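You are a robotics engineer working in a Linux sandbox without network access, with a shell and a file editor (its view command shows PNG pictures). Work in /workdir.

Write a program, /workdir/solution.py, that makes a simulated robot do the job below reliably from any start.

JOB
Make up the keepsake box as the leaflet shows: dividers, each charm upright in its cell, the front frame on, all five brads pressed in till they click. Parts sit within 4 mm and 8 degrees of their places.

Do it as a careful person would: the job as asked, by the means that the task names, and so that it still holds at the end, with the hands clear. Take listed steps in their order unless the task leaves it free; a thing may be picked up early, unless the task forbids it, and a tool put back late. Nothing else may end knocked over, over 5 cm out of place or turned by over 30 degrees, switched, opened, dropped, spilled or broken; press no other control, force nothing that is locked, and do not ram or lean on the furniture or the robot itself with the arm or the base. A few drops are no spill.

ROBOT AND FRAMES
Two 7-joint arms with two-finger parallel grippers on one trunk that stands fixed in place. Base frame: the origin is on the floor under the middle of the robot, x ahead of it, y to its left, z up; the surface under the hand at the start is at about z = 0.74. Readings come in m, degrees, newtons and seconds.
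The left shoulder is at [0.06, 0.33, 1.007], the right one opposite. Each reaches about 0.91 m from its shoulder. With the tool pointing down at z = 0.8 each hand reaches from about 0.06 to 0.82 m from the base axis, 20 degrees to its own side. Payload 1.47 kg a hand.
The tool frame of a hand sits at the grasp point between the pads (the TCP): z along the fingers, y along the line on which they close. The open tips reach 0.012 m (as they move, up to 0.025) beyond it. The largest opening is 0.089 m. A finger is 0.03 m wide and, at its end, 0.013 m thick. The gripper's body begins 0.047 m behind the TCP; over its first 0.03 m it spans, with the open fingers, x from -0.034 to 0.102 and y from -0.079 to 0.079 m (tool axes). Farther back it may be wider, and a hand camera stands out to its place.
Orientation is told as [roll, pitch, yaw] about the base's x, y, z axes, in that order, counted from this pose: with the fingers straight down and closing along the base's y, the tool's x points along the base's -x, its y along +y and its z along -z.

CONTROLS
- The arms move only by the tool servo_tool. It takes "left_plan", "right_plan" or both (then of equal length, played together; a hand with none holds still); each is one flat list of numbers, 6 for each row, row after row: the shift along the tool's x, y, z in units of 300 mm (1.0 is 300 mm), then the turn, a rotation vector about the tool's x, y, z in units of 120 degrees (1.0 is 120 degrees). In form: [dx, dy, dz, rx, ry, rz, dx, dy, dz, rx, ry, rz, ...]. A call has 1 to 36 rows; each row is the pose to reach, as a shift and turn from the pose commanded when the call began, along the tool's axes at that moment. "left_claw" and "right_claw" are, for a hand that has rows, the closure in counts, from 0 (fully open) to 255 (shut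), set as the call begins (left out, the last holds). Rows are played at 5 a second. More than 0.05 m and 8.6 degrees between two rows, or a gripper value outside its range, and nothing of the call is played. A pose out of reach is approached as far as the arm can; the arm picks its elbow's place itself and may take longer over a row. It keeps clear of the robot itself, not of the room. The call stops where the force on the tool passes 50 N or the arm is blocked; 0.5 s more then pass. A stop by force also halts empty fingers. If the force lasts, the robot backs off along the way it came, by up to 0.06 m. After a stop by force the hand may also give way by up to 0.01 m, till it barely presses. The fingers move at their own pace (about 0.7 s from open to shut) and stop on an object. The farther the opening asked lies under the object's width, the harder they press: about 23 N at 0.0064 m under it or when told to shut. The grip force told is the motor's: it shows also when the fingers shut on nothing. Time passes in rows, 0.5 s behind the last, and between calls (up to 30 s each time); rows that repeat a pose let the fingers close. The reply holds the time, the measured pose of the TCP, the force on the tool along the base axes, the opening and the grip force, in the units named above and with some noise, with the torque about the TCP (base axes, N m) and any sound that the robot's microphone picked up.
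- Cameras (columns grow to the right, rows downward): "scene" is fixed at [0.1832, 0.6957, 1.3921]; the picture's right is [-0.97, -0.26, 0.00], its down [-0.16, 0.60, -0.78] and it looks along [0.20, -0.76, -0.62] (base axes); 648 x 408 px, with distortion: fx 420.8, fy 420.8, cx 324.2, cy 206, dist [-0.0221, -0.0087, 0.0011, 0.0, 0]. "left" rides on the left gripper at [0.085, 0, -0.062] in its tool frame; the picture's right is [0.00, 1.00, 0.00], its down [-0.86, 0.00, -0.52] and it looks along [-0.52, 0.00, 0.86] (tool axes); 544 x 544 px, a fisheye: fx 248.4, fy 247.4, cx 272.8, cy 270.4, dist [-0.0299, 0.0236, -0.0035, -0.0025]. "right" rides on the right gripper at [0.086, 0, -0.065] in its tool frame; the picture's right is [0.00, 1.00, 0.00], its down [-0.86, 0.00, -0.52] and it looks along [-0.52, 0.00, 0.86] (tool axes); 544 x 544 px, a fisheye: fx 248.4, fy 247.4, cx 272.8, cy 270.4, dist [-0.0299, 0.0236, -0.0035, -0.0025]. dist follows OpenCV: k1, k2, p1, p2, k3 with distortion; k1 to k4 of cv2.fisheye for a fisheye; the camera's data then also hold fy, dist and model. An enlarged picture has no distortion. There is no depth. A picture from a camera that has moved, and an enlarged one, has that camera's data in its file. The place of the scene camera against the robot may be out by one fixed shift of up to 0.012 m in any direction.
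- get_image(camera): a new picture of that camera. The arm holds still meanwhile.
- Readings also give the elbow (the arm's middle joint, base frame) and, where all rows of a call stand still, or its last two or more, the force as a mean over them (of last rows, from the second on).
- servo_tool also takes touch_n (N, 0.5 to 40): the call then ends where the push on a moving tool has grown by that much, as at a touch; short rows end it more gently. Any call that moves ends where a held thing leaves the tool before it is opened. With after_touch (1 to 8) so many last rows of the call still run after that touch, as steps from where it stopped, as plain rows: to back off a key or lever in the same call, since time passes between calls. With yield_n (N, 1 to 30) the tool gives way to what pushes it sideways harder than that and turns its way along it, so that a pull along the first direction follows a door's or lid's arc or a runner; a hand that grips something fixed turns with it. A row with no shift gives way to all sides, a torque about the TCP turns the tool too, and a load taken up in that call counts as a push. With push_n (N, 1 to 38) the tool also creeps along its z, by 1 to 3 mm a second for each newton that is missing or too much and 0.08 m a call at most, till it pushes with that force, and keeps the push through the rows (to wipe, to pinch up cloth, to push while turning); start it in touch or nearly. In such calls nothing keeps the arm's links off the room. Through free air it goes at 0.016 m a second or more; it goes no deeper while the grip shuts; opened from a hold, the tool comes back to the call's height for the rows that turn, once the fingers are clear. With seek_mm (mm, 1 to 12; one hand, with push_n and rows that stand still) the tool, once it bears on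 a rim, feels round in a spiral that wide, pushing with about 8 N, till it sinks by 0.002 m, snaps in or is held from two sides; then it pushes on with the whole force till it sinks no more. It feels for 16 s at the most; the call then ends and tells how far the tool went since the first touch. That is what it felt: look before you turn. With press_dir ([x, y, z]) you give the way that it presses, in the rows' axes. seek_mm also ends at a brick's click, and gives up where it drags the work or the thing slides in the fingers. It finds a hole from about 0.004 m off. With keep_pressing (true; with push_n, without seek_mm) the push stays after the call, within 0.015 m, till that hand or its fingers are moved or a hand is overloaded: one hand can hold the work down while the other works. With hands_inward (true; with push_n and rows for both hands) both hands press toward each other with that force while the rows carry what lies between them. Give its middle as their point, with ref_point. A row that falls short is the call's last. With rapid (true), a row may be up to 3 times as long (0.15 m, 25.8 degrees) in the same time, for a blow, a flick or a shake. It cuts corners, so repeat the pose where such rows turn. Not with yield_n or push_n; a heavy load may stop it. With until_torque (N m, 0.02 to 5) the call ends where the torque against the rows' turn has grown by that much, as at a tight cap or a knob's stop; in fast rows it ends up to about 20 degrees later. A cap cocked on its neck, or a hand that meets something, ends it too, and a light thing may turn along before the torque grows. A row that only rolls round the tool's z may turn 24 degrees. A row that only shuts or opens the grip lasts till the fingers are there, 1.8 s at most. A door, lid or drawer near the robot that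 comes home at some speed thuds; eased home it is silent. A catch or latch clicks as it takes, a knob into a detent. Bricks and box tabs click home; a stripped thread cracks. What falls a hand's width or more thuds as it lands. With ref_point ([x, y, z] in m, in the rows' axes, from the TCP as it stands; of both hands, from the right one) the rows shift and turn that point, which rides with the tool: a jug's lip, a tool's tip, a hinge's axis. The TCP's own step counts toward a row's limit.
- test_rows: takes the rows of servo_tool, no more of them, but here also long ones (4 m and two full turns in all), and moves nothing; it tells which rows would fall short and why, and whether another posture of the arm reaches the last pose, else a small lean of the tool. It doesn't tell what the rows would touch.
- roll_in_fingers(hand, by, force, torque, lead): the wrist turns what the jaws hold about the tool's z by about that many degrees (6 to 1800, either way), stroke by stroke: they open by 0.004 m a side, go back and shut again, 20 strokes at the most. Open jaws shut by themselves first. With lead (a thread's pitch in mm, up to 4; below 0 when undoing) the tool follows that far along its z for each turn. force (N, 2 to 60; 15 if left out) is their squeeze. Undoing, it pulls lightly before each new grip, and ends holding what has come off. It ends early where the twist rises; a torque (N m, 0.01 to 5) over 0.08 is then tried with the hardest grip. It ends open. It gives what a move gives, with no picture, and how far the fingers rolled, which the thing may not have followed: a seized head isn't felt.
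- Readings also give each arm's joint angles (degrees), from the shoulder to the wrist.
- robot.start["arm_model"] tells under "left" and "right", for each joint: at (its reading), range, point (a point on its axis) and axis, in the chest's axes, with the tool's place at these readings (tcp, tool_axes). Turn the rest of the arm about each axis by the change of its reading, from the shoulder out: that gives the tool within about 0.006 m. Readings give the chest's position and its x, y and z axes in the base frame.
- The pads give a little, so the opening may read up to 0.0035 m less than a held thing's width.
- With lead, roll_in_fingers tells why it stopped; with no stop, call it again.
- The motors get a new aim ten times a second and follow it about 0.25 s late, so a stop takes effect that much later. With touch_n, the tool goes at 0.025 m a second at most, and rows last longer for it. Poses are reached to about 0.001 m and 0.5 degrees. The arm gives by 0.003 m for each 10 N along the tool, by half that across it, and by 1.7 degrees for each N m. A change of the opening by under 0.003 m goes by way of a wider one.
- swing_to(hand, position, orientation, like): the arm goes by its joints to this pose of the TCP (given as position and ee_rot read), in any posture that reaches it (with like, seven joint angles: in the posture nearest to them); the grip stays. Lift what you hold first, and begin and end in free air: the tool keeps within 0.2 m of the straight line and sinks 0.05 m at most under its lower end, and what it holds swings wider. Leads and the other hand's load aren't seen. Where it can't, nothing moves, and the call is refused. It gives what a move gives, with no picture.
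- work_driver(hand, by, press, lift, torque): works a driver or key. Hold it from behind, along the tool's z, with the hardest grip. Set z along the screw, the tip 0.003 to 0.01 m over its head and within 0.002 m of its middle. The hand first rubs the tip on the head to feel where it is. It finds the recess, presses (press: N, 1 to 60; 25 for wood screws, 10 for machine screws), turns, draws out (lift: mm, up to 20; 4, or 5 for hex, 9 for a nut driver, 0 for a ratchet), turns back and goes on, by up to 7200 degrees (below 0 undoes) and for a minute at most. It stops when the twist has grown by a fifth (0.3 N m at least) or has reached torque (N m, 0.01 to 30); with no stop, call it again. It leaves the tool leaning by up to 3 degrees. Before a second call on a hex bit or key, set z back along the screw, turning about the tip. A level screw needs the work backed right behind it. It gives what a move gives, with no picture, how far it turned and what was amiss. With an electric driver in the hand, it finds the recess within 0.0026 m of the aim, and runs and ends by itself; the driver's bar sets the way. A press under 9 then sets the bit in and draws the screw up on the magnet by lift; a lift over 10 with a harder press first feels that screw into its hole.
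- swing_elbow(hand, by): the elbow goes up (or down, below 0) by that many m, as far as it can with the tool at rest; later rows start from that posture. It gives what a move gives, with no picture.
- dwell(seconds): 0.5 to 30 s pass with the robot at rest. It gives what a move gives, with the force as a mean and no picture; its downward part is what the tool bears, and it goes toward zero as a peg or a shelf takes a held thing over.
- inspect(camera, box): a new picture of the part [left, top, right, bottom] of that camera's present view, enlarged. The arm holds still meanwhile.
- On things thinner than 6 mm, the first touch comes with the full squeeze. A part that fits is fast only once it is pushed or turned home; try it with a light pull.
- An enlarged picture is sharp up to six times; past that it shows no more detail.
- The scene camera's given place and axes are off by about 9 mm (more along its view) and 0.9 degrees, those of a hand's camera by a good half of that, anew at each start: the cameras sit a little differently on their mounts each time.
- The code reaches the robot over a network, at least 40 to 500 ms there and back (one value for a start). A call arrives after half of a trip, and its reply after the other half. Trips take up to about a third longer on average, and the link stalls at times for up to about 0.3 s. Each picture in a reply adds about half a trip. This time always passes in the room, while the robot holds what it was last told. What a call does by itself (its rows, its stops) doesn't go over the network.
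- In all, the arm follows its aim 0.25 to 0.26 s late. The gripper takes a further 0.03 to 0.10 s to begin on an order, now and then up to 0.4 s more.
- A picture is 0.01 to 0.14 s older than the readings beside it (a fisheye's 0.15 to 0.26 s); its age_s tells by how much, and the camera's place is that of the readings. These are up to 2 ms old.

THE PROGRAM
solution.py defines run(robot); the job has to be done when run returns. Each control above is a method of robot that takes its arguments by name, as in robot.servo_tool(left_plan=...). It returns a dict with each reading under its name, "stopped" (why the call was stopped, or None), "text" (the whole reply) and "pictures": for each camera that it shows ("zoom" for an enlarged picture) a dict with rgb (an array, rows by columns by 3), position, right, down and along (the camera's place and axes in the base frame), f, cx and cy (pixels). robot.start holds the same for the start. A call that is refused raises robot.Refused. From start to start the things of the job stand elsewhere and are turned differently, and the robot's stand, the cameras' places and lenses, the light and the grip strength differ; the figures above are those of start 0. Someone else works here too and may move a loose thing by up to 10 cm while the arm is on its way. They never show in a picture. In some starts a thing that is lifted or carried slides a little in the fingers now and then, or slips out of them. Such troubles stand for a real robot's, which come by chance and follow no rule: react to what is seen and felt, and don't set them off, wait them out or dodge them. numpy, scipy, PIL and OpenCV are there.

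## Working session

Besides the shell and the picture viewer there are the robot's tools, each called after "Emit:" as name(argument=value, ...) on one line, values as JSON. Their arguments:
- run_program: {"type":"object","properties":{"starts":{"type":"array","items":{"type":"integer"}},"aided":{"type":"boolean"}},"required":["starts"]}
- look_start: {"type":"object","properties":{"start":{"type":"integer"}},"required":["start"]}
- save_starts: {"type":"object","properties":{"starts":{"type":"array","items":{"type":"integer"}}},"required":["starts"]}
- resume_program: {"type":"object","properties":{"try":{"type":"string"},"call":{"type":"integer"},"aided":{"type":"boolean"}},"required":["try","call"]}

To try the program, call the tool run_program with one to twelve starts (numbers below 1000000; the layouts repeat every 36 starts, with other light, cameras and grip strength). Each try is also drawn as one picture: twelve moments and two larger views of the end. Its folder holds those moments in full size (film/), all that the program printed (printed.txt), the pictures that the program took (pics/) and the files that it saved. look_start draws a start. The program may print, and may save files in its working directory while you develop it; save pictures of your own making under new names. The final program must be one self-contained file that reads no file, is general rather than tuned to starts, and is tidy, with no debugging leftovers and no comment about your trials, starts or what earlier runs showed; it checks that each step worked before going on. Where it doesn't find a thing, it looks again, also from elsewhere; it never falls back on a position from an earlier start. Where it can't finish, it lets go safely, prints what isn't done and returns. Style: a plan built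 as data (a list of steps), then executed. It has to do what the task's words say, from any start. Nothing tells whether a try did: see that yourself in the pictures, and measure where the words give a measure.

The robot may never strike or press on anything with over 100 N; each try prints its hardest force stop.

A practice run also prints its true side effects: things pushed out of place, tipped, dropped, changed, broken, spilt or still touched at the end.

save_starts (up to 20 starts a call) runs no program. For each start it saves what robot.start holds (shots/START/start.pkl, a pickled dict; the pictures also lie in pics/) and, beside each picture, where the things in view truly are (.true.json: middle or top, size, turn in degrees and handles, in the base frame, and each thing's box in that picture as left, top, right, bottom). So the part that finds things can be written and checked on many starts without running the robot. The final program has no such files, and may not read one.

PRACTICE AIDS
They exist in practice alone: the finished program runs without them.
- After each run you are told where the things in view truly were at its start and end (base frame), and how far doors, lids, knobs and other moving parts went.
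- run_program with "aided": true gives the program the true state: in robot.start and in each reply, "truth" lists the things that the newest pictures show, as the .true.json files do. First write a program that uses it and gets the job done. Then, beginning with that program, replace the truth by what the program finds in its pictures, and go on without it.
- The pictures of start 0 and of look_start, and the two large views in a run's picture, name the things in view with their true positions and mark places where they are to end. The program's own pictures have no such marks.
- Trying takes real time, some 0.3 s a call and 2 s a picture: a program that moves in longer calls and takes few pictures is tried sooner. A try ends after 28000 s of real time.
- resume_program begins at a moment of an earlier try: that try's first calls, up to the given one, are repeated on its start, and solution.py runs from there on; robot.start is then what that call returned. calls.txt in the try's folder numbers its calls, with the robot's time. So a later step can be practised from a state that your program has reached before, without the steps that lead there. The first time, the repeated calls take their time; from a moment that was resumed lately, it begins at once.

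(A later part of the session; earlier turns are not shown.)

```bash
cd /workdir; cat src/a_base.py src/b_camera.py src/c_arm.py src/d_hand.py
```

```text
"""Makes up the keepsake box: dividers, charms, front frame and brads, in the leaflet's order.

Lengths are in metres. Poses are 4 x 4 matrices in the base frame. A part's own frame has its origin in the middle of
its underside (a brad's: under its head) and, once the part is in the box, the box's axes: x toward the hanger, z up.
"""
import itertools
import re
from dataclasses import dataclass, field, replace
from functools import partial

import cv2
import numpy as np
from scipy.optimize import least_squares
from scipy.spatial import ConvexHull
from scipy.spatial.transform import Rotation

MM = 0.001
UP = np.array([0.0, 0.0, 1.0])


class Trouble(Exception):
    """An action did not work out; the step that it belongs to may be tried again."""


# ---------------------------------------------------------------------------------------------------------- geometry

def pose(position=(0, 0, 0), rotation=None):
    matrix = np.eye(4)
    matrix[:3, 3] = position
    if rotation is not None:
        matrix[:3, :3] = rotation
    return matrix


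def turn(axis, degrees):
    """The rotation about the named axis, as a pose."""
    return pose(rotation=Rotation.from_euler(axis, degrees, degrees=True).as_matrix())


def shift(x=0.0, y=0.0, z=0.0):
    return pose((x, y, z))


def nudge(vector):
    """The pose for a shift and a rotation vector (radians)."""
    return pose(vector[:3], Rotation.from_rotvec(vector[3:6]).as_matrix())


def inverse(matrix):
    return pose(-matrix[:3, :3].T @ matrix[:3, 3], matrix[:3, :3].T)


def apply(matrix, points):
    return np.asarray(points, float) @ matrix[:3, :3].T + matrix[:3, 3]


def unit(vectors):
    vectors = np.asarray(vectors, float)
    return vectors / np.maximum(np.linalg.norm(vectors, axis=-1, keepdims=True), 1e-12)


def gap(first, second):
    """How far two poses are apart: metres and degrees."""
    angle = Rotation.from_matrix(first[:3, :3].T @ second[:3, :3]).magnitude()
    return np.linalg.norm(first[:3, 3] - second[:3, 3]), np.degrees(angle)


def lean(matrix):
    """The angle in degrees between a pose's z axis and the vertical."""
    return np.degrees(np.arccos(np.clip(matrix[2, 2], -1, 1)))


def heading(matrix):
    return np.degrees(np.arctan2(matrix[1, 0] - matrix[0, 1], matrix[0, 0] + matrix[1, 1]))


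def between(first, second, share):
    rotation = Rotation.from_matrix(first[:3, :3].T @ second[:3, :3]).as_rotvec()
    return pose(first[:3, 3] + share * (second[:3, 3] - first[:3, 3]),
                first[:3, :3] @ Rotation.from_rotvec(share * rotation).as_matrix())


def raised(matrix, height):
    return shift(z=height) @ matrix


@dataclass
class Block:
    """A cuboid: the pose of its middle and its half sizes."""
    pose: np.ndarray
    half: np.ndarray

    def moved(self, matrix):
        return Block(matrix @ self.pose, self.half)

    def corners(self):
        return apply(self.pose, np.array(list(itertools.product((-1, 1), repeat=3))) * self.half)

    def distance(self, points):
        """The signed distance of points from the surface."""
        return self.distance_within(np.moveaxis((points - self.pose[:3, 3]) @ self.pose[:3, :3], -1, 0))

    def distance_within(self, coordinates):
        """The same for points given as the arrays of their x, y and z in the cuboid's own frame."""
        x, y, z = (np.abs(values) - float(half) for values, half in zip(coordinates, self.half))
        outside = np.sqrt(np.maximum(x, 0) ** 2 + np.maximum(y, 0) ** 2 + np.maximum(z, 0) ** 2)
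        return outside + np.minimum(np.maximum(np.maximum(x, y), z), 0)

    def hides(self, points, eye, margin=0.0):
        """Whether the cuboid, grown by the margin, lies between each point and the eye."""
        start = (points - self.pose[:3, 3]) @ self.pose[:3, :3]
        way = (eye - points) @ self.pose[:3, :3]
        way = np.where(np.abs(way) < 1e-9, 1e-9, way)
        near, far = (-self.half - margin - start) / way, (self.half + margin - start) / way
        enter, leave = np.minimum(near, far).max(axis=-1), np.maximum(near, far).min(axis=-1)
        return (enter < leave) & (leave > 0) & (enter < 1)


def block(x, y, z):
    """The cuboid with these ranges, given in millimetres."""
    ranges = np.sort(np.array([x, y, z], float), axis=1) * MM
    return Block(pose(ranges.mean(axis=1)), (ranges[:, 1] - ranges[:, 0]) / 2)


# ----------------------------------------------------------------------------------------------------------- pictures

def tones(rgb, white):
    """Colours as a log brightness and two log ratios that give the hue (their angle) and its depth (their length)."""
    logs = np.log(np.asarray(rgb, np.float32) / white.astype(np.float32) + 0.03)
    return logs @ np.array([[0.333, 0.333, 0.333], [0.816, -0.408, -0.408], [0, 0.707, -0.707]], np.float32).T


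class View:
    """A picture from a hand's camera, with the tool's pose and the camera's pose in the tool frame (its mount)."""

    def __init__(self, picture, tool, mount, white, blockers):
        self.picture, self.tool, self.white, self.blockers = picture, tool, white, blockers
        self.rgb = np.ascontiguousarray(picture["rgb"])
        self.focal = np.array([picture["f"], picture.get("fy", picture["f"])])
        self.centre = np.array([picture["cx"], picture["cy"]])
        self.fisheye = picture.get("model") == "fisheye"
        self.dist = picture.get("dist")
        self.size = np.array(self.rgb.shape[1::-1])
        self.remount(mount)

    def remount(self, mount):
        self.mount, self.pose = mount, self.tool @ mount
        self.eye = self.pose[:3, 3]

    def behind(self, solids):
        """The same view, in which these blocks hide things too."""
        cores = [Block(solid.pose, solid.half - 1.5 * MM) for solid in solids if solid.half.min() > 2 * MM]
        return View(self.picture, self.tool, self.mount, self.white, self.blockers + cores)

    def _bend(self, angle):
        return 1 + sum(k * angle ** (2 * n + 2) for n, k in enumerate(self.dist))

    def project(self, points):
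        local = (np.asarray(points, float) - self.eye) @ self.pose[:3, :3]
        side, depth = local[..., :2], local[..., 2:]
        if self.fisheye:
            radius = np.maximum(np.linalg.norm(side, axis=-1, keepdims=True), 1e-12)
            angle = np.arctan2(radius, depth)
            flat = side / radius * angle * self._bend(np.minimum(angle, 1.4))
        else:
            flat = side / np.maximum(depth, 1e-3)
        return flat * self.focal + self.centre

    def rays(self, pixels):
        flat = (np.asarray(pixels, float) - self.centre) / self.focal
        if self.fisheye:
            bent = angle = np.maximum(np.linalg.norm(flat, axis=-1, keepdims=True), 1e-12)
            for _ in range(6):
                angle = bent / self._bend(np.minimum(angle, 1.4))
            local = np.concatenate([flat / bent * np.sin(angle), np.cos(angle)], axis=-1)
        else:
            local = np.concatenate([flat, np.ones_like(flat[..., :1])], axis=-1)
        return unit(local) @ self.pose[:3, :3].T

    def on_level(self, pixels, height):
        """Where the pixels' rays meet the level plane at that height."""
        rays = self.rays(pixels)
        return self.eye + rays * (height - self.eye[2]) / np.minimum(rays[..., 2:], -1e-6)

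    def grain(self, points):
        """The size of a pixel at the points."""
        return np.linalg.norm(np.mean(points, axis=0) - self.eye) / self.focal[0]

    def shows(self, points, border=4):
        """Whether the points lie in the picture and are not behind the hand."""
        points = np.asarray(points, float)
        pixels = self.project(points)
        seen = ((pixels >= border) & (pixels < self.size - 1 - border)).all(axis=-1)
        if self.fisheye:
            seen &= np.linalg.norm(pixels - self.centre, axis=-1) < self.size.min() / 2 - 8 - border
        for blocker in self.blockers:
            seen &= ~blocker.hides(points, self.eye)
        return seen

    def sample(self, pixels, image=None):
        """The image's values at an (n, m, 2) array of pixels."""
        image = self.rgb if image is None else image
        return cv2.remap(image, np.asarray(pixels, np.float32), None, cv2.INTER_LINEAR,
                         borderMode=cv2.BORDER_REPLICATE).astype(np.float32)


class Chart:
    """A true-to-scale grid on the xy plane of a pose. Rows run against x and columns against y."""

    def __init__(self, plane, half, step):
        self.plane, self.step = plane, step
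        self.reach = np.round(np.broadcast_to(half, 2) / step).astype(int)
        self.shape = tuple(2 * self.reach + 1)
        self.points = self.point(np.stack(np.indices(self.shape), axis=-1))

    def point(self, cells):
        flat = (self.reach - np.asarray(cells, float)) * self.step
        return apply(self.plane, np.concatenate([flat, np.zeros_like(flat[..., :1])], axis=-1))

    def draw(self, view, image=None):
        return view.sample(view.project(self.points), image)


# --------------------------------------------------------------------------------------------------------------- arms

TOOL_DOWN = np.diag([-1.0, 1.0, -1.0, 1.0])
CAMERA = np.array([0.085, 0.0, -0.062])
CAMERA_AIM = unit([-0.36, 0.0, 0.93])
PICK_PLAY, PUT_PLAY = 8 * MM, 5 * MM
OPENINGS = np.array([0.0, 7.7, 18.7, 32.8, 46.9, 68.2, 88.8]) * MM
CLAW_COUNTS = np.array([251, 230, 200, 160, 120, 60, 0])
TIP_REACH = np.array([25.0, 25.2, 25.3, 24.7, 23.4, 19.4, 12.2]) * MM


def tip_reach(opening):
    """How far the fingertips reach beyond the TCP."""
    return float(np.interp(opening, OPENINGS, TIP_REACH))


def hand_blocks(opening):
    """The fingers, their links and the gripper's body, in the tool frame."""
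    inner, tip = opening / 2 / MM, tip_reach(opening) / MM
    blocks = [block((-34, 34), (-60, 60), (-150, -47))]
    for side in (-1, 1):
        blocks.append(block((-15, 15), (side * inner, side * (inner + 13)), (tip - 40, tip)))
        blocks.append(block((-19, 19), (side * inner, side * (inner + 35)), (-70, tip - 36)))
    return blocks


def hand_bulk(tool, opening):
    """The whole hand at a tool pose, with its camera and its wrist."""
    blocks = hand_blocks(opening) + [block((34, 108), (-24, 24), (-140, -42)), block((-55, 55), (-55, 55), (-300, -120))]
    return [solid.moved(tool) for solid in blocks]


def finger_balls(width, play=0.0):
    """Small balls (x, y, z, radius in the tool frame) on the room that the fingers sweep as they open by the play."""
    inner, outer, tip = width / 2 / MM, (width + play) / 2 / MM + 13, tip_reach(width) / MM
    return np.array([(x, side * y, tip - z, 0.5) for side in (-1, 1) for x in np.linspace(-14.5, 14.5, 7)
                     for y in np.linspace(inner + 0.5, outer - 0.5, 4) for z in (0.5, 8, 17, 28)
                     if z < 1 or abs(x) > 14 or y > outer - 1]) * MM


def body_balls(width):
    """Balls that enclose the fingers' links, the gripper's body, its camera and the wrist."""
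    inner, tip = width / 2 / MM, tip_reach(width) / MM
    balls = [(0, 0, -z, 50) for z in (100, 150, 200, 250)]
    balls += [(85, 0, -64, 24), (62, 0, -95, 22), (40, 0, -125, 22), (-50, 0, -135, 30)]
    for side in (-1, 1):
        balls += [(0, side * (inner + 15), tip - 52, 20), (0, side * 48, -78, 32)]
    return np.array(balls) * MM


def clearance(tools, balls, obstacles, enough=0.03):
    """For each tool pose, how far the balls that ride on it keep from the obstacles, as far as that is under enough."""
    tools = np.asarray(tools).reshape(-1, 4, 4)
    middle = (balls[:, :3].min(axis=0) + balls[:, :3].max(axis=0)) / 2
    reach = (np.linalg.norm(balls[:, :3] - middle, axis=1) + balls[:, 3]).max()
    middles = tools[:, :3, :3] @ middle + tools[:, :3, 3]
    centres = np.vstack([balls[:, :3].T, np.ones(len(balls))]).astype(np.float32)
    least = np.full(len(tools), enough)
    for obstacle in obstacles:
        near = (obstacle.distance(middles) < reach + least) & (least > -5 * MM)
        if near.any():
            local = (inverse(obstacle.pose) @ tools[near])[:, :3].transpose(1, 0, 2).astype(np.float32) @ centres
            least[near] = np.minimum(least[near], (obstacle.distance_within(local) - balls[:, 3]).min(axis=1))
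    return least


class Kinematics:
    """An arm's joints, for many postures at once."""

    def __init__(self, model, chest):
        self.zero, self.limits = np.radians(model["at"]), np.radians(model["range"])
        self.points = apply(chest, model["point"])
        self.axes = unit(model["axis"]) @ chest[:3, :3].T
        self.tool = chest @ pose(model["tcp"], Rotation.from_matrix(np.array(model["tool_axes"]).T).as_matrix())
        self.shoulder = self.points[0]
        self.screws = np.zeros((7, 4, 4))
        self.screws[:, :3, :3] = np.cross(np.eye(3), self.axes[:, None])
        self.screws[:, :3, 3] = np.cross(self.points, self.axes)

    def forward(self, joints):
        """The tool's poses, and each joint's point and axis."""
        angles = (joints - self.zero)[..., None, None]
        chain = np.eye(4) + np.sin(angles) * self.screws + (1 - np.cos(angles)) * (self.screws @ self.screws)
        for joint in range(1, 7):
            chain[:, joint] = chain[:, joint - 1] @ chain[:, joint]
        points, axes = ((chain[..., :3, :3] @ vectors[..., None])[..., 0] for vectors in (self.points, self.axes))
        return chain[:, -1] @ self.tool, points + chain[..., :3, 3], axes

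    def solve(self, targets):
        """Elbow-up postures for the tool poses, and how many degrees each keeps from a limit (below 0: no reach)."""
        targets = np.asarray(targets)
        wrist = targets[:, :3, 3] - 0.25 * targets[:, :3, 2] - self.shoulder
        joints = np.tile(np.radians([0.0, 10, 0, 115, 0, 55, 0]), (len(targets), 1))
        joints[:, 0] = np.arctan2(wrist[:, 1], wrist[:, 0]) * self.axes[0, 2]
        tool, _, axes = self.forward(joints)
        joints[:, 6] = np.arctan2((np.cross(tool[:, :3, 0], targets[:, :3, 0]) * axes[:, 6]).sum(axis=1),
                                  (tool[:, :3, 0] * targets[:, :3, 0]).sum(axis=1))
        ease = np.array([1, 1, 0.05, 1, 0.5, 1, 1])
        short = np.ones(len(targets), bool)
        for _ in range(16):
            tool, points, axes = self.forward(joints[short])
            twist = np.cross(tool[:, :3, :3], targets[short, :3, :3], axis=1).sum(axis=2) / 2
            error = np.concatenate([targets[short, :3, 3] - tool[:, :3, 3], 0.3 * twist], axis=1)
            slopes = np.concatenate([np.cross(axes, tool[:, None, :3, 3] - points), 0.3 * axes], axis=2)
            weighted = slopes * ease[:, None]
            system = weighted.transpose(0, 2, 1) @ slopes + 2e-4 * np.eye(6)
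            step = (weighted @ np.linalg.solve(system, error[..., None]))[..., 0]
            joints[short] += step * np.minimum(1, 0.35 / np.maximum(np.abs(step).max(axis=1, keepdims=True), 1e-9))
            short[short] = np.linalg.norm(error, axis=1) > 0.5 * MM
            if not short.any():
                break
        joints[:, 6] = (joints[:, 6] + np.pi) % (2 * np.pi) - np.pi
        room = np.degrees(np.minimum(joints - self.limits[:, 0], self.limits[:, 1] - joints))
        room[:, 3] = np.minimum(room[:, 3], np.degrees(joints[:, 3]) - 35)
        room[:, 4] = 80 - np.degrees(np.abs(joints[:, 4]))
        return joints, np.where(short, -1.0, room.min(axis=1))


@dataclass
class Load:
    """What a hand holds: the part, its pose in the tool frame and the width that is gripped."""
    part: "Part"
    held: np.ndarray
    width: float


class Hand:
    """One arm with its gripper and camera. All hands share one dict of the newest readings."""

    def __init__(self, robot, name, readings):
        self.robot, self.name, self.readings = robot, name, readings
        chest = pose(readings["chest position"], Rotation.from_matrix(np.array(readings["chest axes"]).T).as_matrix())
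        self.arm = Kinematics(readings["arm_model"][name], chest)
        self.lens = readings["pictures"][name]
        axes = Rotation.from_matrix(np.array([self.lens[axis] for axis in ("right", "down", "along")]).T).as_matrix()
        self.mount = inverse(self.tool) @ pose(self.lens["position"], axes)
        self.white = np.full(3, 200.0)
        self.aim = self.tool
        self.claw = 0
        self.load = None
        self.sounds = []

    def read(self, what):
        return self.readings[f"{self.name}_{what}"]

    @property
    def tool(self):
        return pose(self.read("position")) @ turn("xyz", self.read("ee_rot")) @ TOOL_DOWN

    @property
    def joints(self):
        return np.radians(self.read("joint angles"))

    @property
    def opening(self):
        return self.read("width")

    def balls(self):
        """Balls in the tool frame that stand for the hand, at its present and its ordered opening, and for its load."""
        ordered = np.interp(self.claw, CLAW_COUNTS[::-1], OPENINGS[::-1]) if self.load is None else self.opening
        groups = [balls(width) for width in {self.opening, ordered} for balls in (finger_balls, body_balls)]
        if self.load is not None:
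            groups.append(self.load.part.shape.balls(self.load.held))
        return np.concatenate(groups)

    def bulk(self):
        """Blocks that stand for the hand and its load where they are now."""
        carried = [] if self.load is None else self.load.part.shape.blocks(self.tool @ self.load.held)
        return hand_bulk(self.tool, self.opening) + carried

    def call(self, control, **arguments):
        try:
            reply = getattr(self.robot, control)(**arguments)
        except self.robot.Refused as refusal:
            raise Trouble(f"{control} was refused: {refusal}") from None
        self.readings.update(reply)
        self.sounds += re.findall(r"\b(?:snap|pop)\b", reply["text"])
        return reply

    def play(self, poses, **options):
        """Goes through the poses, a row for each. Gives the last reply; its "stopped" tells of a stop."""
        for first in range(0, len(poses), 36):
            plan = []
            for target in poses[first:first + 36]:
                step = inverse(self.aim) @ target
                plan += [*(step[:3, 3] / 0.3), *(Rotation.from_matrix(step[:3, :3]).as_rotvec(degrees=True) / 120)]
            reply = self.call("servo_tool", **{f"{self.name}_plan": [float(value) for value in plan],
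                                               f"{self.name}_claw": self.claw}, **options)
            self.aim = self._commanded(poses[first:first + 36], reply["stopped"], "push_n" in options)
            if self.load is not None and self.opening < self.load.width / 2:
                raise Trouble(f"the {self.load.part.kind.name} slipped out of the fingers")
            if reply["stopped"]:
                break
        return reply

    def _commanded(self, poses, stopped, pushed):
        """The pose that the controller holds after a call, from which the next rows count."""
        aim, tool = poses[-1].copy(), self.tool
        if stopped and "measured" in stopped:
            aim = tool
        elif stopped:
            stretch = [between(a, b, share) for a, b in zip([self.aim, *poses], poses) for share in np.linspace(0, 1, 21)]
            aim = min(stretch, key=lambda option: np.linalg.norm(option[:3, 3] - tool[:3, 3]))
        elif pushed:
            aim[2, 3] = tool[2, 3]
        distance, angle = gap(aim, tool)
        return aim if distance < 6 * MM and angle < 2.5 else tool

    def rows_to(self, target, pace=0.03, start=None):
        start = self.aim if start is None else start
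        distance, angle = gap(start, target)
        count = int(max(1, np.ceil(distance / pace), np.ceil(angle / 7)))
        return [between(start, target, (row + 1) / count) for row in range(count)]

    def glide(self, target, pace=0.03, **options):
        """Goes to the pose on a straight line, by the pace each row."""
        return self.play(self.rows_to(target, pace) + [target], **options)

    def settle(self):
        """Lets the hand come to rest in free air. A small bob frees an arm that has stopped short."""
        self.play([raised(self.aim, 3 * MM), self.aim, self.aim])
        self.aim = self.tool

    def swing(self, target, joints):
        """Goes to the pose by the joints. Gives False if the robot finds no such way."""
        angles = Rotation.from_matrix((target @ TOOL_DOWN)[:3, :3]).as_euler("xyz", degrees=True)
        try:
            reply = self.call("swing_to", hand=self.name, position=target[:3, 3].tolist(), orientation=angles.tolist(),
                              like=np.degrees(joints).tolist())
        except Trouble:
            return False
        self.aim = self.tool if reply["stopped"] else target
        return True

    def set_opening(self, opening):
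        """Sets the opening that the fingers take with the next rows."""
        self.claw = 255 if opening <= 0 else int(round(np.interp(opening, OPENINGS, CLAW_COUNTS)))

    def grip(self, opening, rows=3):
        self.set_opening(opening)
        return self.play([self.aim] * rows)

    def view_of(self, picture):
        tool = self.tool
        return View(picture, tool, self.mount, self.white, [solid.moved(tool) for solid in hand_blocks(self.opening)])

    def look(self):
        return self.view_of(self.call("get_image", camera=self.name)["pictures"][self.name])

    def look_closely(self, points):
        """An enlarged picture of the part of the view that holds the points."""
        wide = self.view_of(self.lens)
        pixels = wide.project(points)
        low, high = pixels.min(axis=0), pixels.max(axis=0)
        half = np.clip((high - low).max() / 2 + 8, 45, 170)
        middle = np.clip((low + high) / 2, half + 20, wide.size - half - 20)
        box = [int(value) for value in (*(middle - half), *(middle + half))]
        return self.view_of(self.call("inspect", camera=self.name, box=box)["pictures"]["zoom"])
```

```bash
cd /workdir; cat src/e_shapes.py src/f1_vision.py
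```

```text
# ------------------------------------------------------------------------------------------------------------- shapes

class Solid:
    """A convex body, given by its corners."""

    def __init__(self, corners):
        self.corners = np.array(corners, float)
        self.hull = ConvexHull(self.corners)
        self.planes = np.unique(np.round(self.hull.equations, 6), axis=0)
        low, high = self.corners.min(axis=0), self.corners.max(axis=0)
        self.block = Block(pose((low + high) / 2), (high - low) / 2)

    def depth(self, points):
        """How deep the points lie inside; below 0 outside."""
        return -(points @ self.planes[:, :3].T + self.planes[:, 3]).max(axis=-1)

    def hides(self, points, eye):
        outside = points @ self.planes[:, :3].T + self.planes[:, 3]
        closing = (points - eye) @ self.planes[:, :3].T
        share = outside / np.where(np.abs(closing) < 1e-12, 1e-12, closing)
        enter = np.where(closing > 0, share, 0).max(axis=-1)
        return np.maximum(enter, 0) < np.where(closing < 0, share, 1).min(axis=-1)

    def edges(self, spacing):
        """Samples along the edges: the point, the edge's direction and the normals of the two faces that meet."""
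        hull, samples = self.hull, []
        for face, others in enumerate(hull.neighbors):
            for other in others[others > face]:
                first, second = hull.equations[[face, other], :3]
                if first @ second < 0.9999:
                    start, end = hull.points[np.intersect1d(hull.simplices[face], hull.simplices[other])]
                    count = max(int(np.ceil(np.linalg.norm(end - start) / spacing)), 4 * int(spacing > 2 * MM))
                    samples += [(start + (end - start) * (index + 0.5) / count, unit(end - start), first, second)
                                for index in range(count)]
        return np.array(samples)


def cuboid(x, y, z):
    return Solid(block(x, y, z).corners())


def lathe(profile, centre=(0, 0), sides=24):
    """A round body from (radius, height) pairs in millimetres."""
    angles = np.arange(sides) * 2 * np.pi / sides
    return Solid(np.array([(centre[0] + radius * np.cos(angle), centre[1] + radius * np.sin(angle), height)
                           for radius, height in profile for angle in angles]) * MM)


def ring(outer, inner, z):
    """Four bars round a window; the half sizes and heights are in millimetres."""
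    (x, y), (u, v) = outer, inner
    return [cuboid((side * u, side * x), (-y, y), z) for side in (-1, 1)] + [
        cuboid((-u, u), (side * v, side * y), z) for side in (-1, 1)]


class Pinch:
    """The ways to hold a part by one pair of faces: tool poses in its frame, by attitude and by spot on the pads.

    The faces are given by their middle, a turn whose y runs across them, their distance and their size, in
    millimetres. A hold has to cover the least share of what the best one covers."""

    def __init__(self, middle, across, width, size, tilts, least, cost=0.0, clear_of=()):
        self.width = width * MM
        spots = np.array([(x, 0, z) for x in np.linspace(-0.5, 0.5, 9) * size[0]
                          for z in np.linspace(-0.5, 0.5, 21) * size[1]]) * MM
        offsets = np.array([shift(aside * MM, 0, depth * MM) for aside in (0, -5, 5, -10, 10)
                            for depth in np.arange(1.5 - size[1] / 2, size[1] / 2 + 5, 1.5)])
        tips = np.array([turn("y", tilt) @ TOOL_DOWN @ turn("z", flip) for tilt in tilts for flip in (0, 180)])
        tips = tips[:, None] @ offsets
        on_pad = (spots - tips[:, :, None, :3, 3]) @ tips[:, :, :3, :3]
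        share = ((np.abs(on_pad[..., 0]) < 13.5 * MM) & (on_pad[..., 2] < -0.5 * MM)).mean(axis=-1)
        share /= share.max()
        self.tools = pose(np.array(middle) * MM) @ across @ tips @ shift(z=-tip_reach(self.width))
        room = clearance(self.tools, finger_balls(self.width, PICK_PLAY), [solid.block for solid in clear_of])
        excess = 15 * np.abs(offsets[:, 0, 3]) + 100 * np.maximum(offsets[:, 2, 3] - size[1] / 2 * MM, 0)
        self.costs = np.where((share >= least) & (room.reshape(share.shape) > 1 * MM),
                              cost + 1.5 * (1 - share) + excess, np.inf)


@dataclass
class Shape:
    """What a kind of part looks like and how it is handled."""
    solids: list
    pinches: list = ()
    turns: int = 1                  # it looks the same after so many even turns about its z
    rests: list = (np.eye(4),)      # the attitudes in which it lies still
    stances: list = (np.eye(4),)    # those in which it can be let go on the mat
    offers: list = ()               # those in which it can go from hand to hand
    giving: list = ()               # the pinches that then leave room for the other hand
    drop: float = 0.0               # how far above its place it may be let go
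    slack: float = 2 * MM           # how far short of its place it has passed all that it could catch on
    wobble: float = 15.0            # how far it may lean, in degrees, where it lies on an edge
    trimmings: list = ()            # further solids, which only hide things
    slides: list = ()               # shifts after which it looks nearly the same
    ends: list = ()                 # points near its ends, each with whether it lies inside
    flip: np.ndarray = None         # a half turn after which only its markings tell a difference
    notches: list = ()              # points on its faces, each with whether a notch is cut there
    likeness_turns: int = 2
    holes: np.ndarray = field(default_factory=lambda: np.zeros((0, 3)))
    hole_radius: float = 0.0

    def __post_init__(self):
        self.corners = np.concatenate([solid.corners for solid in self.solids])
        self.middle = (self.corners.min(axis=0) + self.corners.max(axis=0)) / 2
        self.radius = np.linalg.norm(self.corners - self.middle, axis=1).max()
        self.small = self.radius < 0.05
        self.heart = np.average([solid.block.pose[:3, 3] for solid in self.solids], axis=0,
                                weights=[solid.hull.volume for solid in self.solids])
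        self.spins = np.array([turn("z", 360 * index / self.turns) for index in range(self.turns)])
        edges = []
        for solid in self.solids:
            samples = solid.edges(max(1.2 * MM, self.radius / 35))
            point, _, first, second = samples.transpose(1, 0, 2)
            probes = point + 0.1 * MM * np.array([first - second, second - first, first + second])
            buried = [(other.depth(probes) > 0).any(axis=0) for other in self.solids if other is not solid]
            edges.append(samples[~np.any(buried, axis=0)] if buried else samples)
        self.edges = np.concatenate(edges)
        self.outline = np.concatenate([self.edges[::max(1, len(self.edges) // 100), 0],
                                       self.corners[ConvexHull(self.corners).vertices]])

    def blocks(self, place):
        return [solid.block.moved(place) for solid in self.solids]

    def balls(self, place=np.eye(4)):
        return np.column_stack([apply(place, self.outline), np.zeros(len(self.outline))])

    def surroundings(self, place, margin):
        """Points that mark out the part, with a margin."""
        corners = apply(place, self.corners)
        return np.concatenate([corners + way * margin for way in (*np.eye(3)[:2], *-np.eye(3)[:2])])

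    def sits(self, place, seat):
        """Whether no corner is farther from where the seat puts it than a part that is home can be."""
        misses = np.abs([apply(place @ spin, self.corners) - apply(seat, self.corners) for spin in self.spins])
        return (misses.max(axis=1) < (3.5 * MM, 3.5 * MM, 3 * MM)).all(axis=1).any()

    def resting(self, attitude, point):
        """The pose in which the part has this attitude and lies on a level support, its middle over the point."""
        corners = apply(attitude, self.corners)
        return pose(point - [*apply(attitude, self.middle)[:2], corners[:, 2].min()]) @ attitude


# ------------------------------------------------------------------------------------------------------------ the kit

BY_Y, BY_X = turn("z", 0), turn("z", 90)
BOX_TOP, BOX_FLOOR, FRAME_SEAT, BRAD_SEAT = 21 * MM, 5 * MM, 17 * MM, 34 * MM
BOX_HALF = np.array([89, 101]) * MM
CELL_PITCH = np.array([49, 57]) * MM
HOLES = np.array([(82, 0), (82, 94), (82, -94), (-82, 94), (-82, -94)]) * MM
BOX_HOLES = np.column_stack([HOLES, np.full(5, BOX_TOP)])


def box_shape():
    solids = ring(BOX_HALF / MM, (75, 87), (0, 21)) + ring((75, 87), (71, 83), (0, 19))
    return Shape(solids + [cuboid((-71, 71), (-83, 83), (0, 5))], holes=BOX_HOLES, hole_radius=2.3 * MM)


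def divider_shape(length, notch, whole, notched, across):
    """A strip on edge: whole over one range of heights, notched over the other. It lies along x, turned by across."""
    stretches = [(-length / 2, -notch - 3), (3 - notch, notch - 3), (notch + 3, length / 2)]
    bars = [cuboid((-length / 2, length / 2), (-2.5, 2.5), whole)] + [cuboid(x, (-2.5, 2.5), notched) for x in stretches]
    spin = turn("z", across)
    by_faces = [Pinch(apply(spin, (share * length, 0, 9)), spin, 5, (30, 10), range(-30, 31, 10), 0.2, 3 * abs(share))
                for share in (0, -0.25, 0.25)]
    by_edges = [Pinch(apply(spin, (way * share * length, 0, 7)), spin @ turn("x", 90), 14, (30, 4), (-15, 0, 15), 0.5,
                      3 * abs(share - 0.32)) for share in (0.2, 0.32, 0.44) for way in (-1, 1)]
    marks = [(apply(spin, (way * notch, y, 7 + z * np.sign(np.mean(heights) - 7))) * MM, heights == notched)
             for way in (-1, 1) for heights in (whole, notched) for y, z in ((-2.5, 4.5), (2.5, 4.5), (0, 7))]
    rests = [spin @ turn("x", roll) @ inverse(spin) for roll in (0, 90, 45)]
    return Shape([Solid(apply(spin, bar.corners)) for bar in bars], by_faces + by_edges, turns=2, rests=rests,
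                 offers=rests[2:], giving=by_edges, drop=2 * MM, slack=5 * MM,
                 slides=[pose(apply(spin, (way * 6 * MM, 0, 0))) for way in (-1, 1)],
                 ends=[(apply(spin, (way * (length / 2 + beyond), 0, 7)) * MM, beyond < 0)
                       for way in (-1, 1) for beyond in (-4, 9)],
                 flip=shift(z=14 * MM) @ spin @ turn("x", 180) @ inverse(spin), notches=marks)


def charm_shape():
    plate, stem = cuboid((-20.8, 20.8), (-24.8, 24.8), (0, 3)), cuboid((-13.8, 13.8), (-13.8, 13.8), (3, 23.9))
    tilts = (0, -10, 10, -20, 20, -30, 30, -40, 40, -50, 50, -65, 65, -80, 80)
    pinches = [Pinch((0, 0, 13.5), across, 28, (28, 21), tilts, least=0.22, clear_of=[plate]) for across in (BY_Y, BY_X)]
    pinches += [Pinch((0, 0, 1.5), across, width, (30, 3), (120, 135, 150, 180, 210, 225, 240), least=0.4, cost=2)
                for across, width in ((BY_Y, 50), (BY_X, 42))]
    pinches += [Pinch(apply(spin, (0, rim / 2 - half, 1.5)), spin @ turn("x", 90), 3, (30, rim), range(-45, 46, 15),
                      least=0.5, cost=3, clear_of=[stem])
                for angle, half, rim in ((0, 24.8, 11), (90, 20.8, 7), (180, 24.8, 11), (270, 20.8, 7))
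                for spin in [turn("z", angle)]]
    stances = [np.eye(4)] + [turn(axis, sign * angle) for axis, angle in (("y", 108), ("x", 118)) for sign in (-1, 1)]
    return Shape([plate, stem], pinches, rests=[*stances, turn("x", 180)], stances=stances, drop=6 * MM,
                 offers=[turn(axis, angle) for axis in "xy" for angle in (-60, 60)], giving=pinches[2:4],
                 slack=7 * MM, flip=turn("z", 180), trimmings=[lathe([(12, 24), (12, 26)], sides=8)])


def frame_shape():
    solids = ring((93.7, 105.7), (70.1, 82.1), (4, 15.9)) + ring((93.7, 105.7), (89.8, 101.8), (0, 4))
    middles = [((side * 81.9, along, 10), BY_X) for side in (-1, 1) for along in (-28.5, 28.5)]
    middles += [((along, side * 93.9, 10), BY_Y) for side in (-1, 1) for along in (-24.5, 24.5)]
    pinches = [Pinch(middle, across, 23.8, (30, 12), range(-30, 31, 15), least=0.5) for middle, across in middles]
    return Shape(solids, pinches, drop=6 * MM, flip=turn("z", 180),
                 holes=np.column_stack([HOLES, np.full(5, 16 * MM)]), hole_radius=3 * MM)


BRAD_TILTS = (-10, -5, 5, 10, *range(-165, 181, 15))


def brad_shape(head, pinches, turns):
    """A brad with this head, which is best held by these pinches; else by its pin, or by its head's thickness."""
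    pin = lathe([(1.85, 0), (1.85, -17.3), (0.6, -18.9)], sides=12)
    rim = max(solid.corners[:, 1].max() for solid in head) / MM
    pinches = [*pinches, Pinch((0, 0, -12), BY_Y, 3.7, (1, 14), range(120, 241, 15), least=0.6, cost=1.5, clear_of=head),
               Pinch((0, -rim / 2, 5), turn("x", 90), 10, (8, rim), np.arange(0, 360 / turns, 15),
                     least=0.5, cost=3, clear_of=[pin])]
    return Shape([*head, pin], pinches, turns, rests=[np.eye(4), turn("x", 180), turn("x", 90)],
                 stances=[turn("x", 90)], drop=6 * MM, likeness_turns=turns)


def brass_shape():
    head = lathe([(9, 0), (9, 7.9), (6.3, 9.6), (3.1, 10.7), (0, 11)])
    return brad_shape([head], [Pinch((0, 0, 4.5), BY_Y, 18, (3, 9), BRAD_TILTS, least=0.55)], turns=24)


def flower_shape():
    petals = [lathe([(4.65, 0), (4.65, 8.2), (3.7, 9.4)], apply(turn("z", angle), (8.2, 0, 0))[:2], sides=12)
              for angle in range(0, 360, 60)]
    pinches = [Pinch((0, 0, 4.5), BY_Y, 23.8, (9, 9), BRAD_TILTS, least=0.5),
               Pinch((0, 0, 4.5), BY_X, 26, (3, 9), BRAD_TILTS, least=0.6, cost=0.8)]
    return brad_shape([*petals, lathe([(8.5, 0.3), (8.5, 9), (3.5, 11)], sides=12)], pinches, turns=6)


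BOX, CHARM, FRAME, BRASS, FLOWER = box_shape(), charm_shape(), frame_shape(), brass_shape(), flower_shape()
LONG = divider_shape(173, 28.5, whole=(0, 7), notched=(7, 14), across=90)
SHORT = divider_shape(149, 24.5, whole=(7, 14), notched=(0, 7), across=0)
STRIP = Shape([cuboid((-12, 12), (-106, 106), (0, 22))], turns=2, wobble=0, slides=[shift(y=-6 * MM), shift(y=6 * MM)])


# ------------------------------------------------------------------------------------------------------------- seeing

def brightness(rgb):
    return np.log(rgb.astype(np.float32).mean(axis=-1) + 6)


def spot_box(view, height):
    """The rough pose of the box, whose pale rim stands out from the mat on all four sides."""
    chart = Chart(shift(view.eye[0] + 0.1, view.eye[1], height + BOX_TOP), 0.42, 2.5 * MM)
    image = chart.draw(view, brightness(view.rgb))
    seen = view.shows(chart.points).astype(np.float32)
    half = np.round(BOX_HALF / chart.step).astype(int)
    best = (-np.inf, None)
    for angle in range(-90, 90, 3):
        spin = cv2.getRotationMatrix2D(tuple(map(float, chart.reach[::-1])), -angle, 1)
        turned, valid = (cv2.warpAffine(layer, spin, chart.shape[::-1]) for layer in (image, seen))
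        score = 0
        for axis in (0, 1):
            size = (3, half[1 - axis] * 2 // 3)[::1 if axis else -1]
            bands, whole = cv2.blur(turned, size), cv2.blur(valid, size) > 0.8
            for side, along in itertools.product((-1, 1), (-2, 0, 2)):
                def band(layer, outward):
                    return np.roll(layer, (side * (half[axis] + outward), along * half[1 - axis] // 3), (axis, 1 - axis))
                step = np.clip(band(bands, -3) - band(bands, 3), -0.3, 0.3)
                score = score + step * (band(whole, -3) & band(whole, 3))
        cell = np.unravel_index(score.argmax(), score.shape)
        if score[cell] > best[0]:
            offset = (chart.reach - cell) * chart.step
            best = (score[cell], chart.plane @ turn("z", angle) @ shift(*offset, -BOX_TOP))
    return best[1], best[0]


def hole_centre(view, plane, radius):
    """The pixel of the middle of a dark hole near the plane's origin, or None."""
    chart = Chart(plane, radius + 4 * MM, 0.2 * MM)
    if not view.shows(chart.points[::10, ::10]).all():
        return None
    image = chart.draw(view).mean(axis=-1)
    cells = np.stack(np.indices(chart.shape), axis=-1)
    middle = chart.reach.astype(float)
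    for _ in range(5):
        distance = np.linalg.norm(cells - middle, axis=-1) * chart.step
        wood = np.median(image[(distance > radius + 1.2 * MM) & (distance < radius + 2.4 * MM)])
        dark = np.percentile(image[distance < radius], 30)
        if dark > 0.8 * wood:
            return None
        weight = np.clip(((wood - image) / (wood - dark) - 0.25) / 0.4, 0, 1) * (distance < radius + 1.4 * MM)
        middle = (weight[..., None] * cells).sum(axis=(0, 1)) / weight.sum()
    found_radius = np.sqrt(weight.sum() / np.pi) * chart.step
    return view.project(chart.point(middle)) if 0.7 * radius < found_radius < 1.4 * radius else None


def spot_holes(view, guess, holes, radius, slack):
    """Finds a pattern of holes up to the slack from where the guess puts it. Gives {index: pixel}."""
    plane = guess @ shift(z=holes[0, 2])
    chart = Chart(plane, np.abs(holes[:, :2]).max() * 1.2 + slack + 0.01, 0.6 * MM)
    image = chart.draw(view, brightness(view.rgb))
    size = 2 * int(radius / chart.step * 1.7) + 1
    closed = cv2.morphologyEx(image, cv2.MORPH_CLOSE, cv2.getStructuringElement(cv2.MORPH_ELLIPSE, (size, size)))
    spots = cv2.GaussianBlur(np.minimum(closed - image, 0.6), (0, 0), radius / chart.step * 0.6)
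    spots = np.maximum(spots - cv2.blur(spots, (2 * size, 2 * size)), 0) * view.shows(chart.points)
    loose = cv2.dilate(spots, np.ones((3, 3), np.uint8))
    span = int(slack / chart.step)
    give = min(1.0, slack / 0.02)
    best = (-1, None)
    for scale, angle in itertools.product(1 + give * np.linspace(-0.09, 0.09, 13), give * np.linspace(-6, 6, 13)):
        cells = np.round(chart.reach - scale * apply(turn("z", angle), holes)[:, :2] / chart.step).astype(int)
        total = sum(np.sqrt(loose[row - span:row + span + 1, column - span:column + span + 1]) for row, column in cells)
        offset = np.unravel_index(total.argmax(), total.shape)
        if total[offset] > best[0]:
            best = (total[offset], cells + offset - span)
    found = {index: hole_centre(view, pose(chart.point(cell), plane[:3, :3]), radius) for index, cell in enumerate(best[1])}
    return {index: pixel for index, pixel in found.items() if pixel is not None}


def hole_misses(view, found, points):
    """How far, in metres across the line of sight, the holes found as {index: pixel} lie from their points."""
    return np.ravel([(view.project(points[index]) - pixel) * view.grain(points[[index]]) for index, pixel in found.items()])


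def fit_poses(misses, doubts, noise):
    """The small changes of pose, one for each row of doubts, that make the misses least; and the typical miss left."""
    doubts = np.array(doubts)

    def changes(values):
        return [nudge(row) for row in values.reshape(doubts.shape) * doubts]

    def misfit(values):
        return np.concatenate([misses(*changes(values)) / noise, values])

    rough = least_squares(misfit, np.zeros(doubts.size)).x
    best = changes(least_squares(misfit, rough, loss="cauchy", f_scale=3).x)
    return best, np.percentile(np.abs(misses(*best)), 75)


def fit_holes(view, found, guess, holes, doubt):
    """The level pose of a pattern of holes that is in doubt by so many metres, and the typical miss."""
    (change,), miss = fit_poses(lambda change: hole_misses(view, found, apply(guess @ change, holes)),
                                [(doubt, doubt, 1e-4, 1e-4, 1e-4, 6 * doubt)], 0.15 * MM)
    return guess @ change, miss


def fit_mount(sightings, box):
    """The box's pose, the camera's mount and the typical miss, from (view, holes found) pairs.

    Each view also has the noise of the arm's readings allowed for."""
    mount = sightings[0][0].mount

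    def misses(box_change, mount_change, *noises):
        for (view, _), noise in zip(sightings, noises):
            view.remount(noise @ mount @ mount_change)
        return np.concatenate([hole_misses(view, found, apply(box @ box_change, BOX_HOLES)) for view, found in sightings])

    doubts = [(0.02, 0.02, 0.01, 0.002, 0.002, 0.2), (0.012,) * 3 + (0.02,) * 3]
    changes, miss = fit_poses(misses, doubts + [(0.15 * MM,) * 3 + (0.001,) * 3] * len(sightings), 0.05 * MM)
    return box @ changes[0], mount @ changes[1], miss
```

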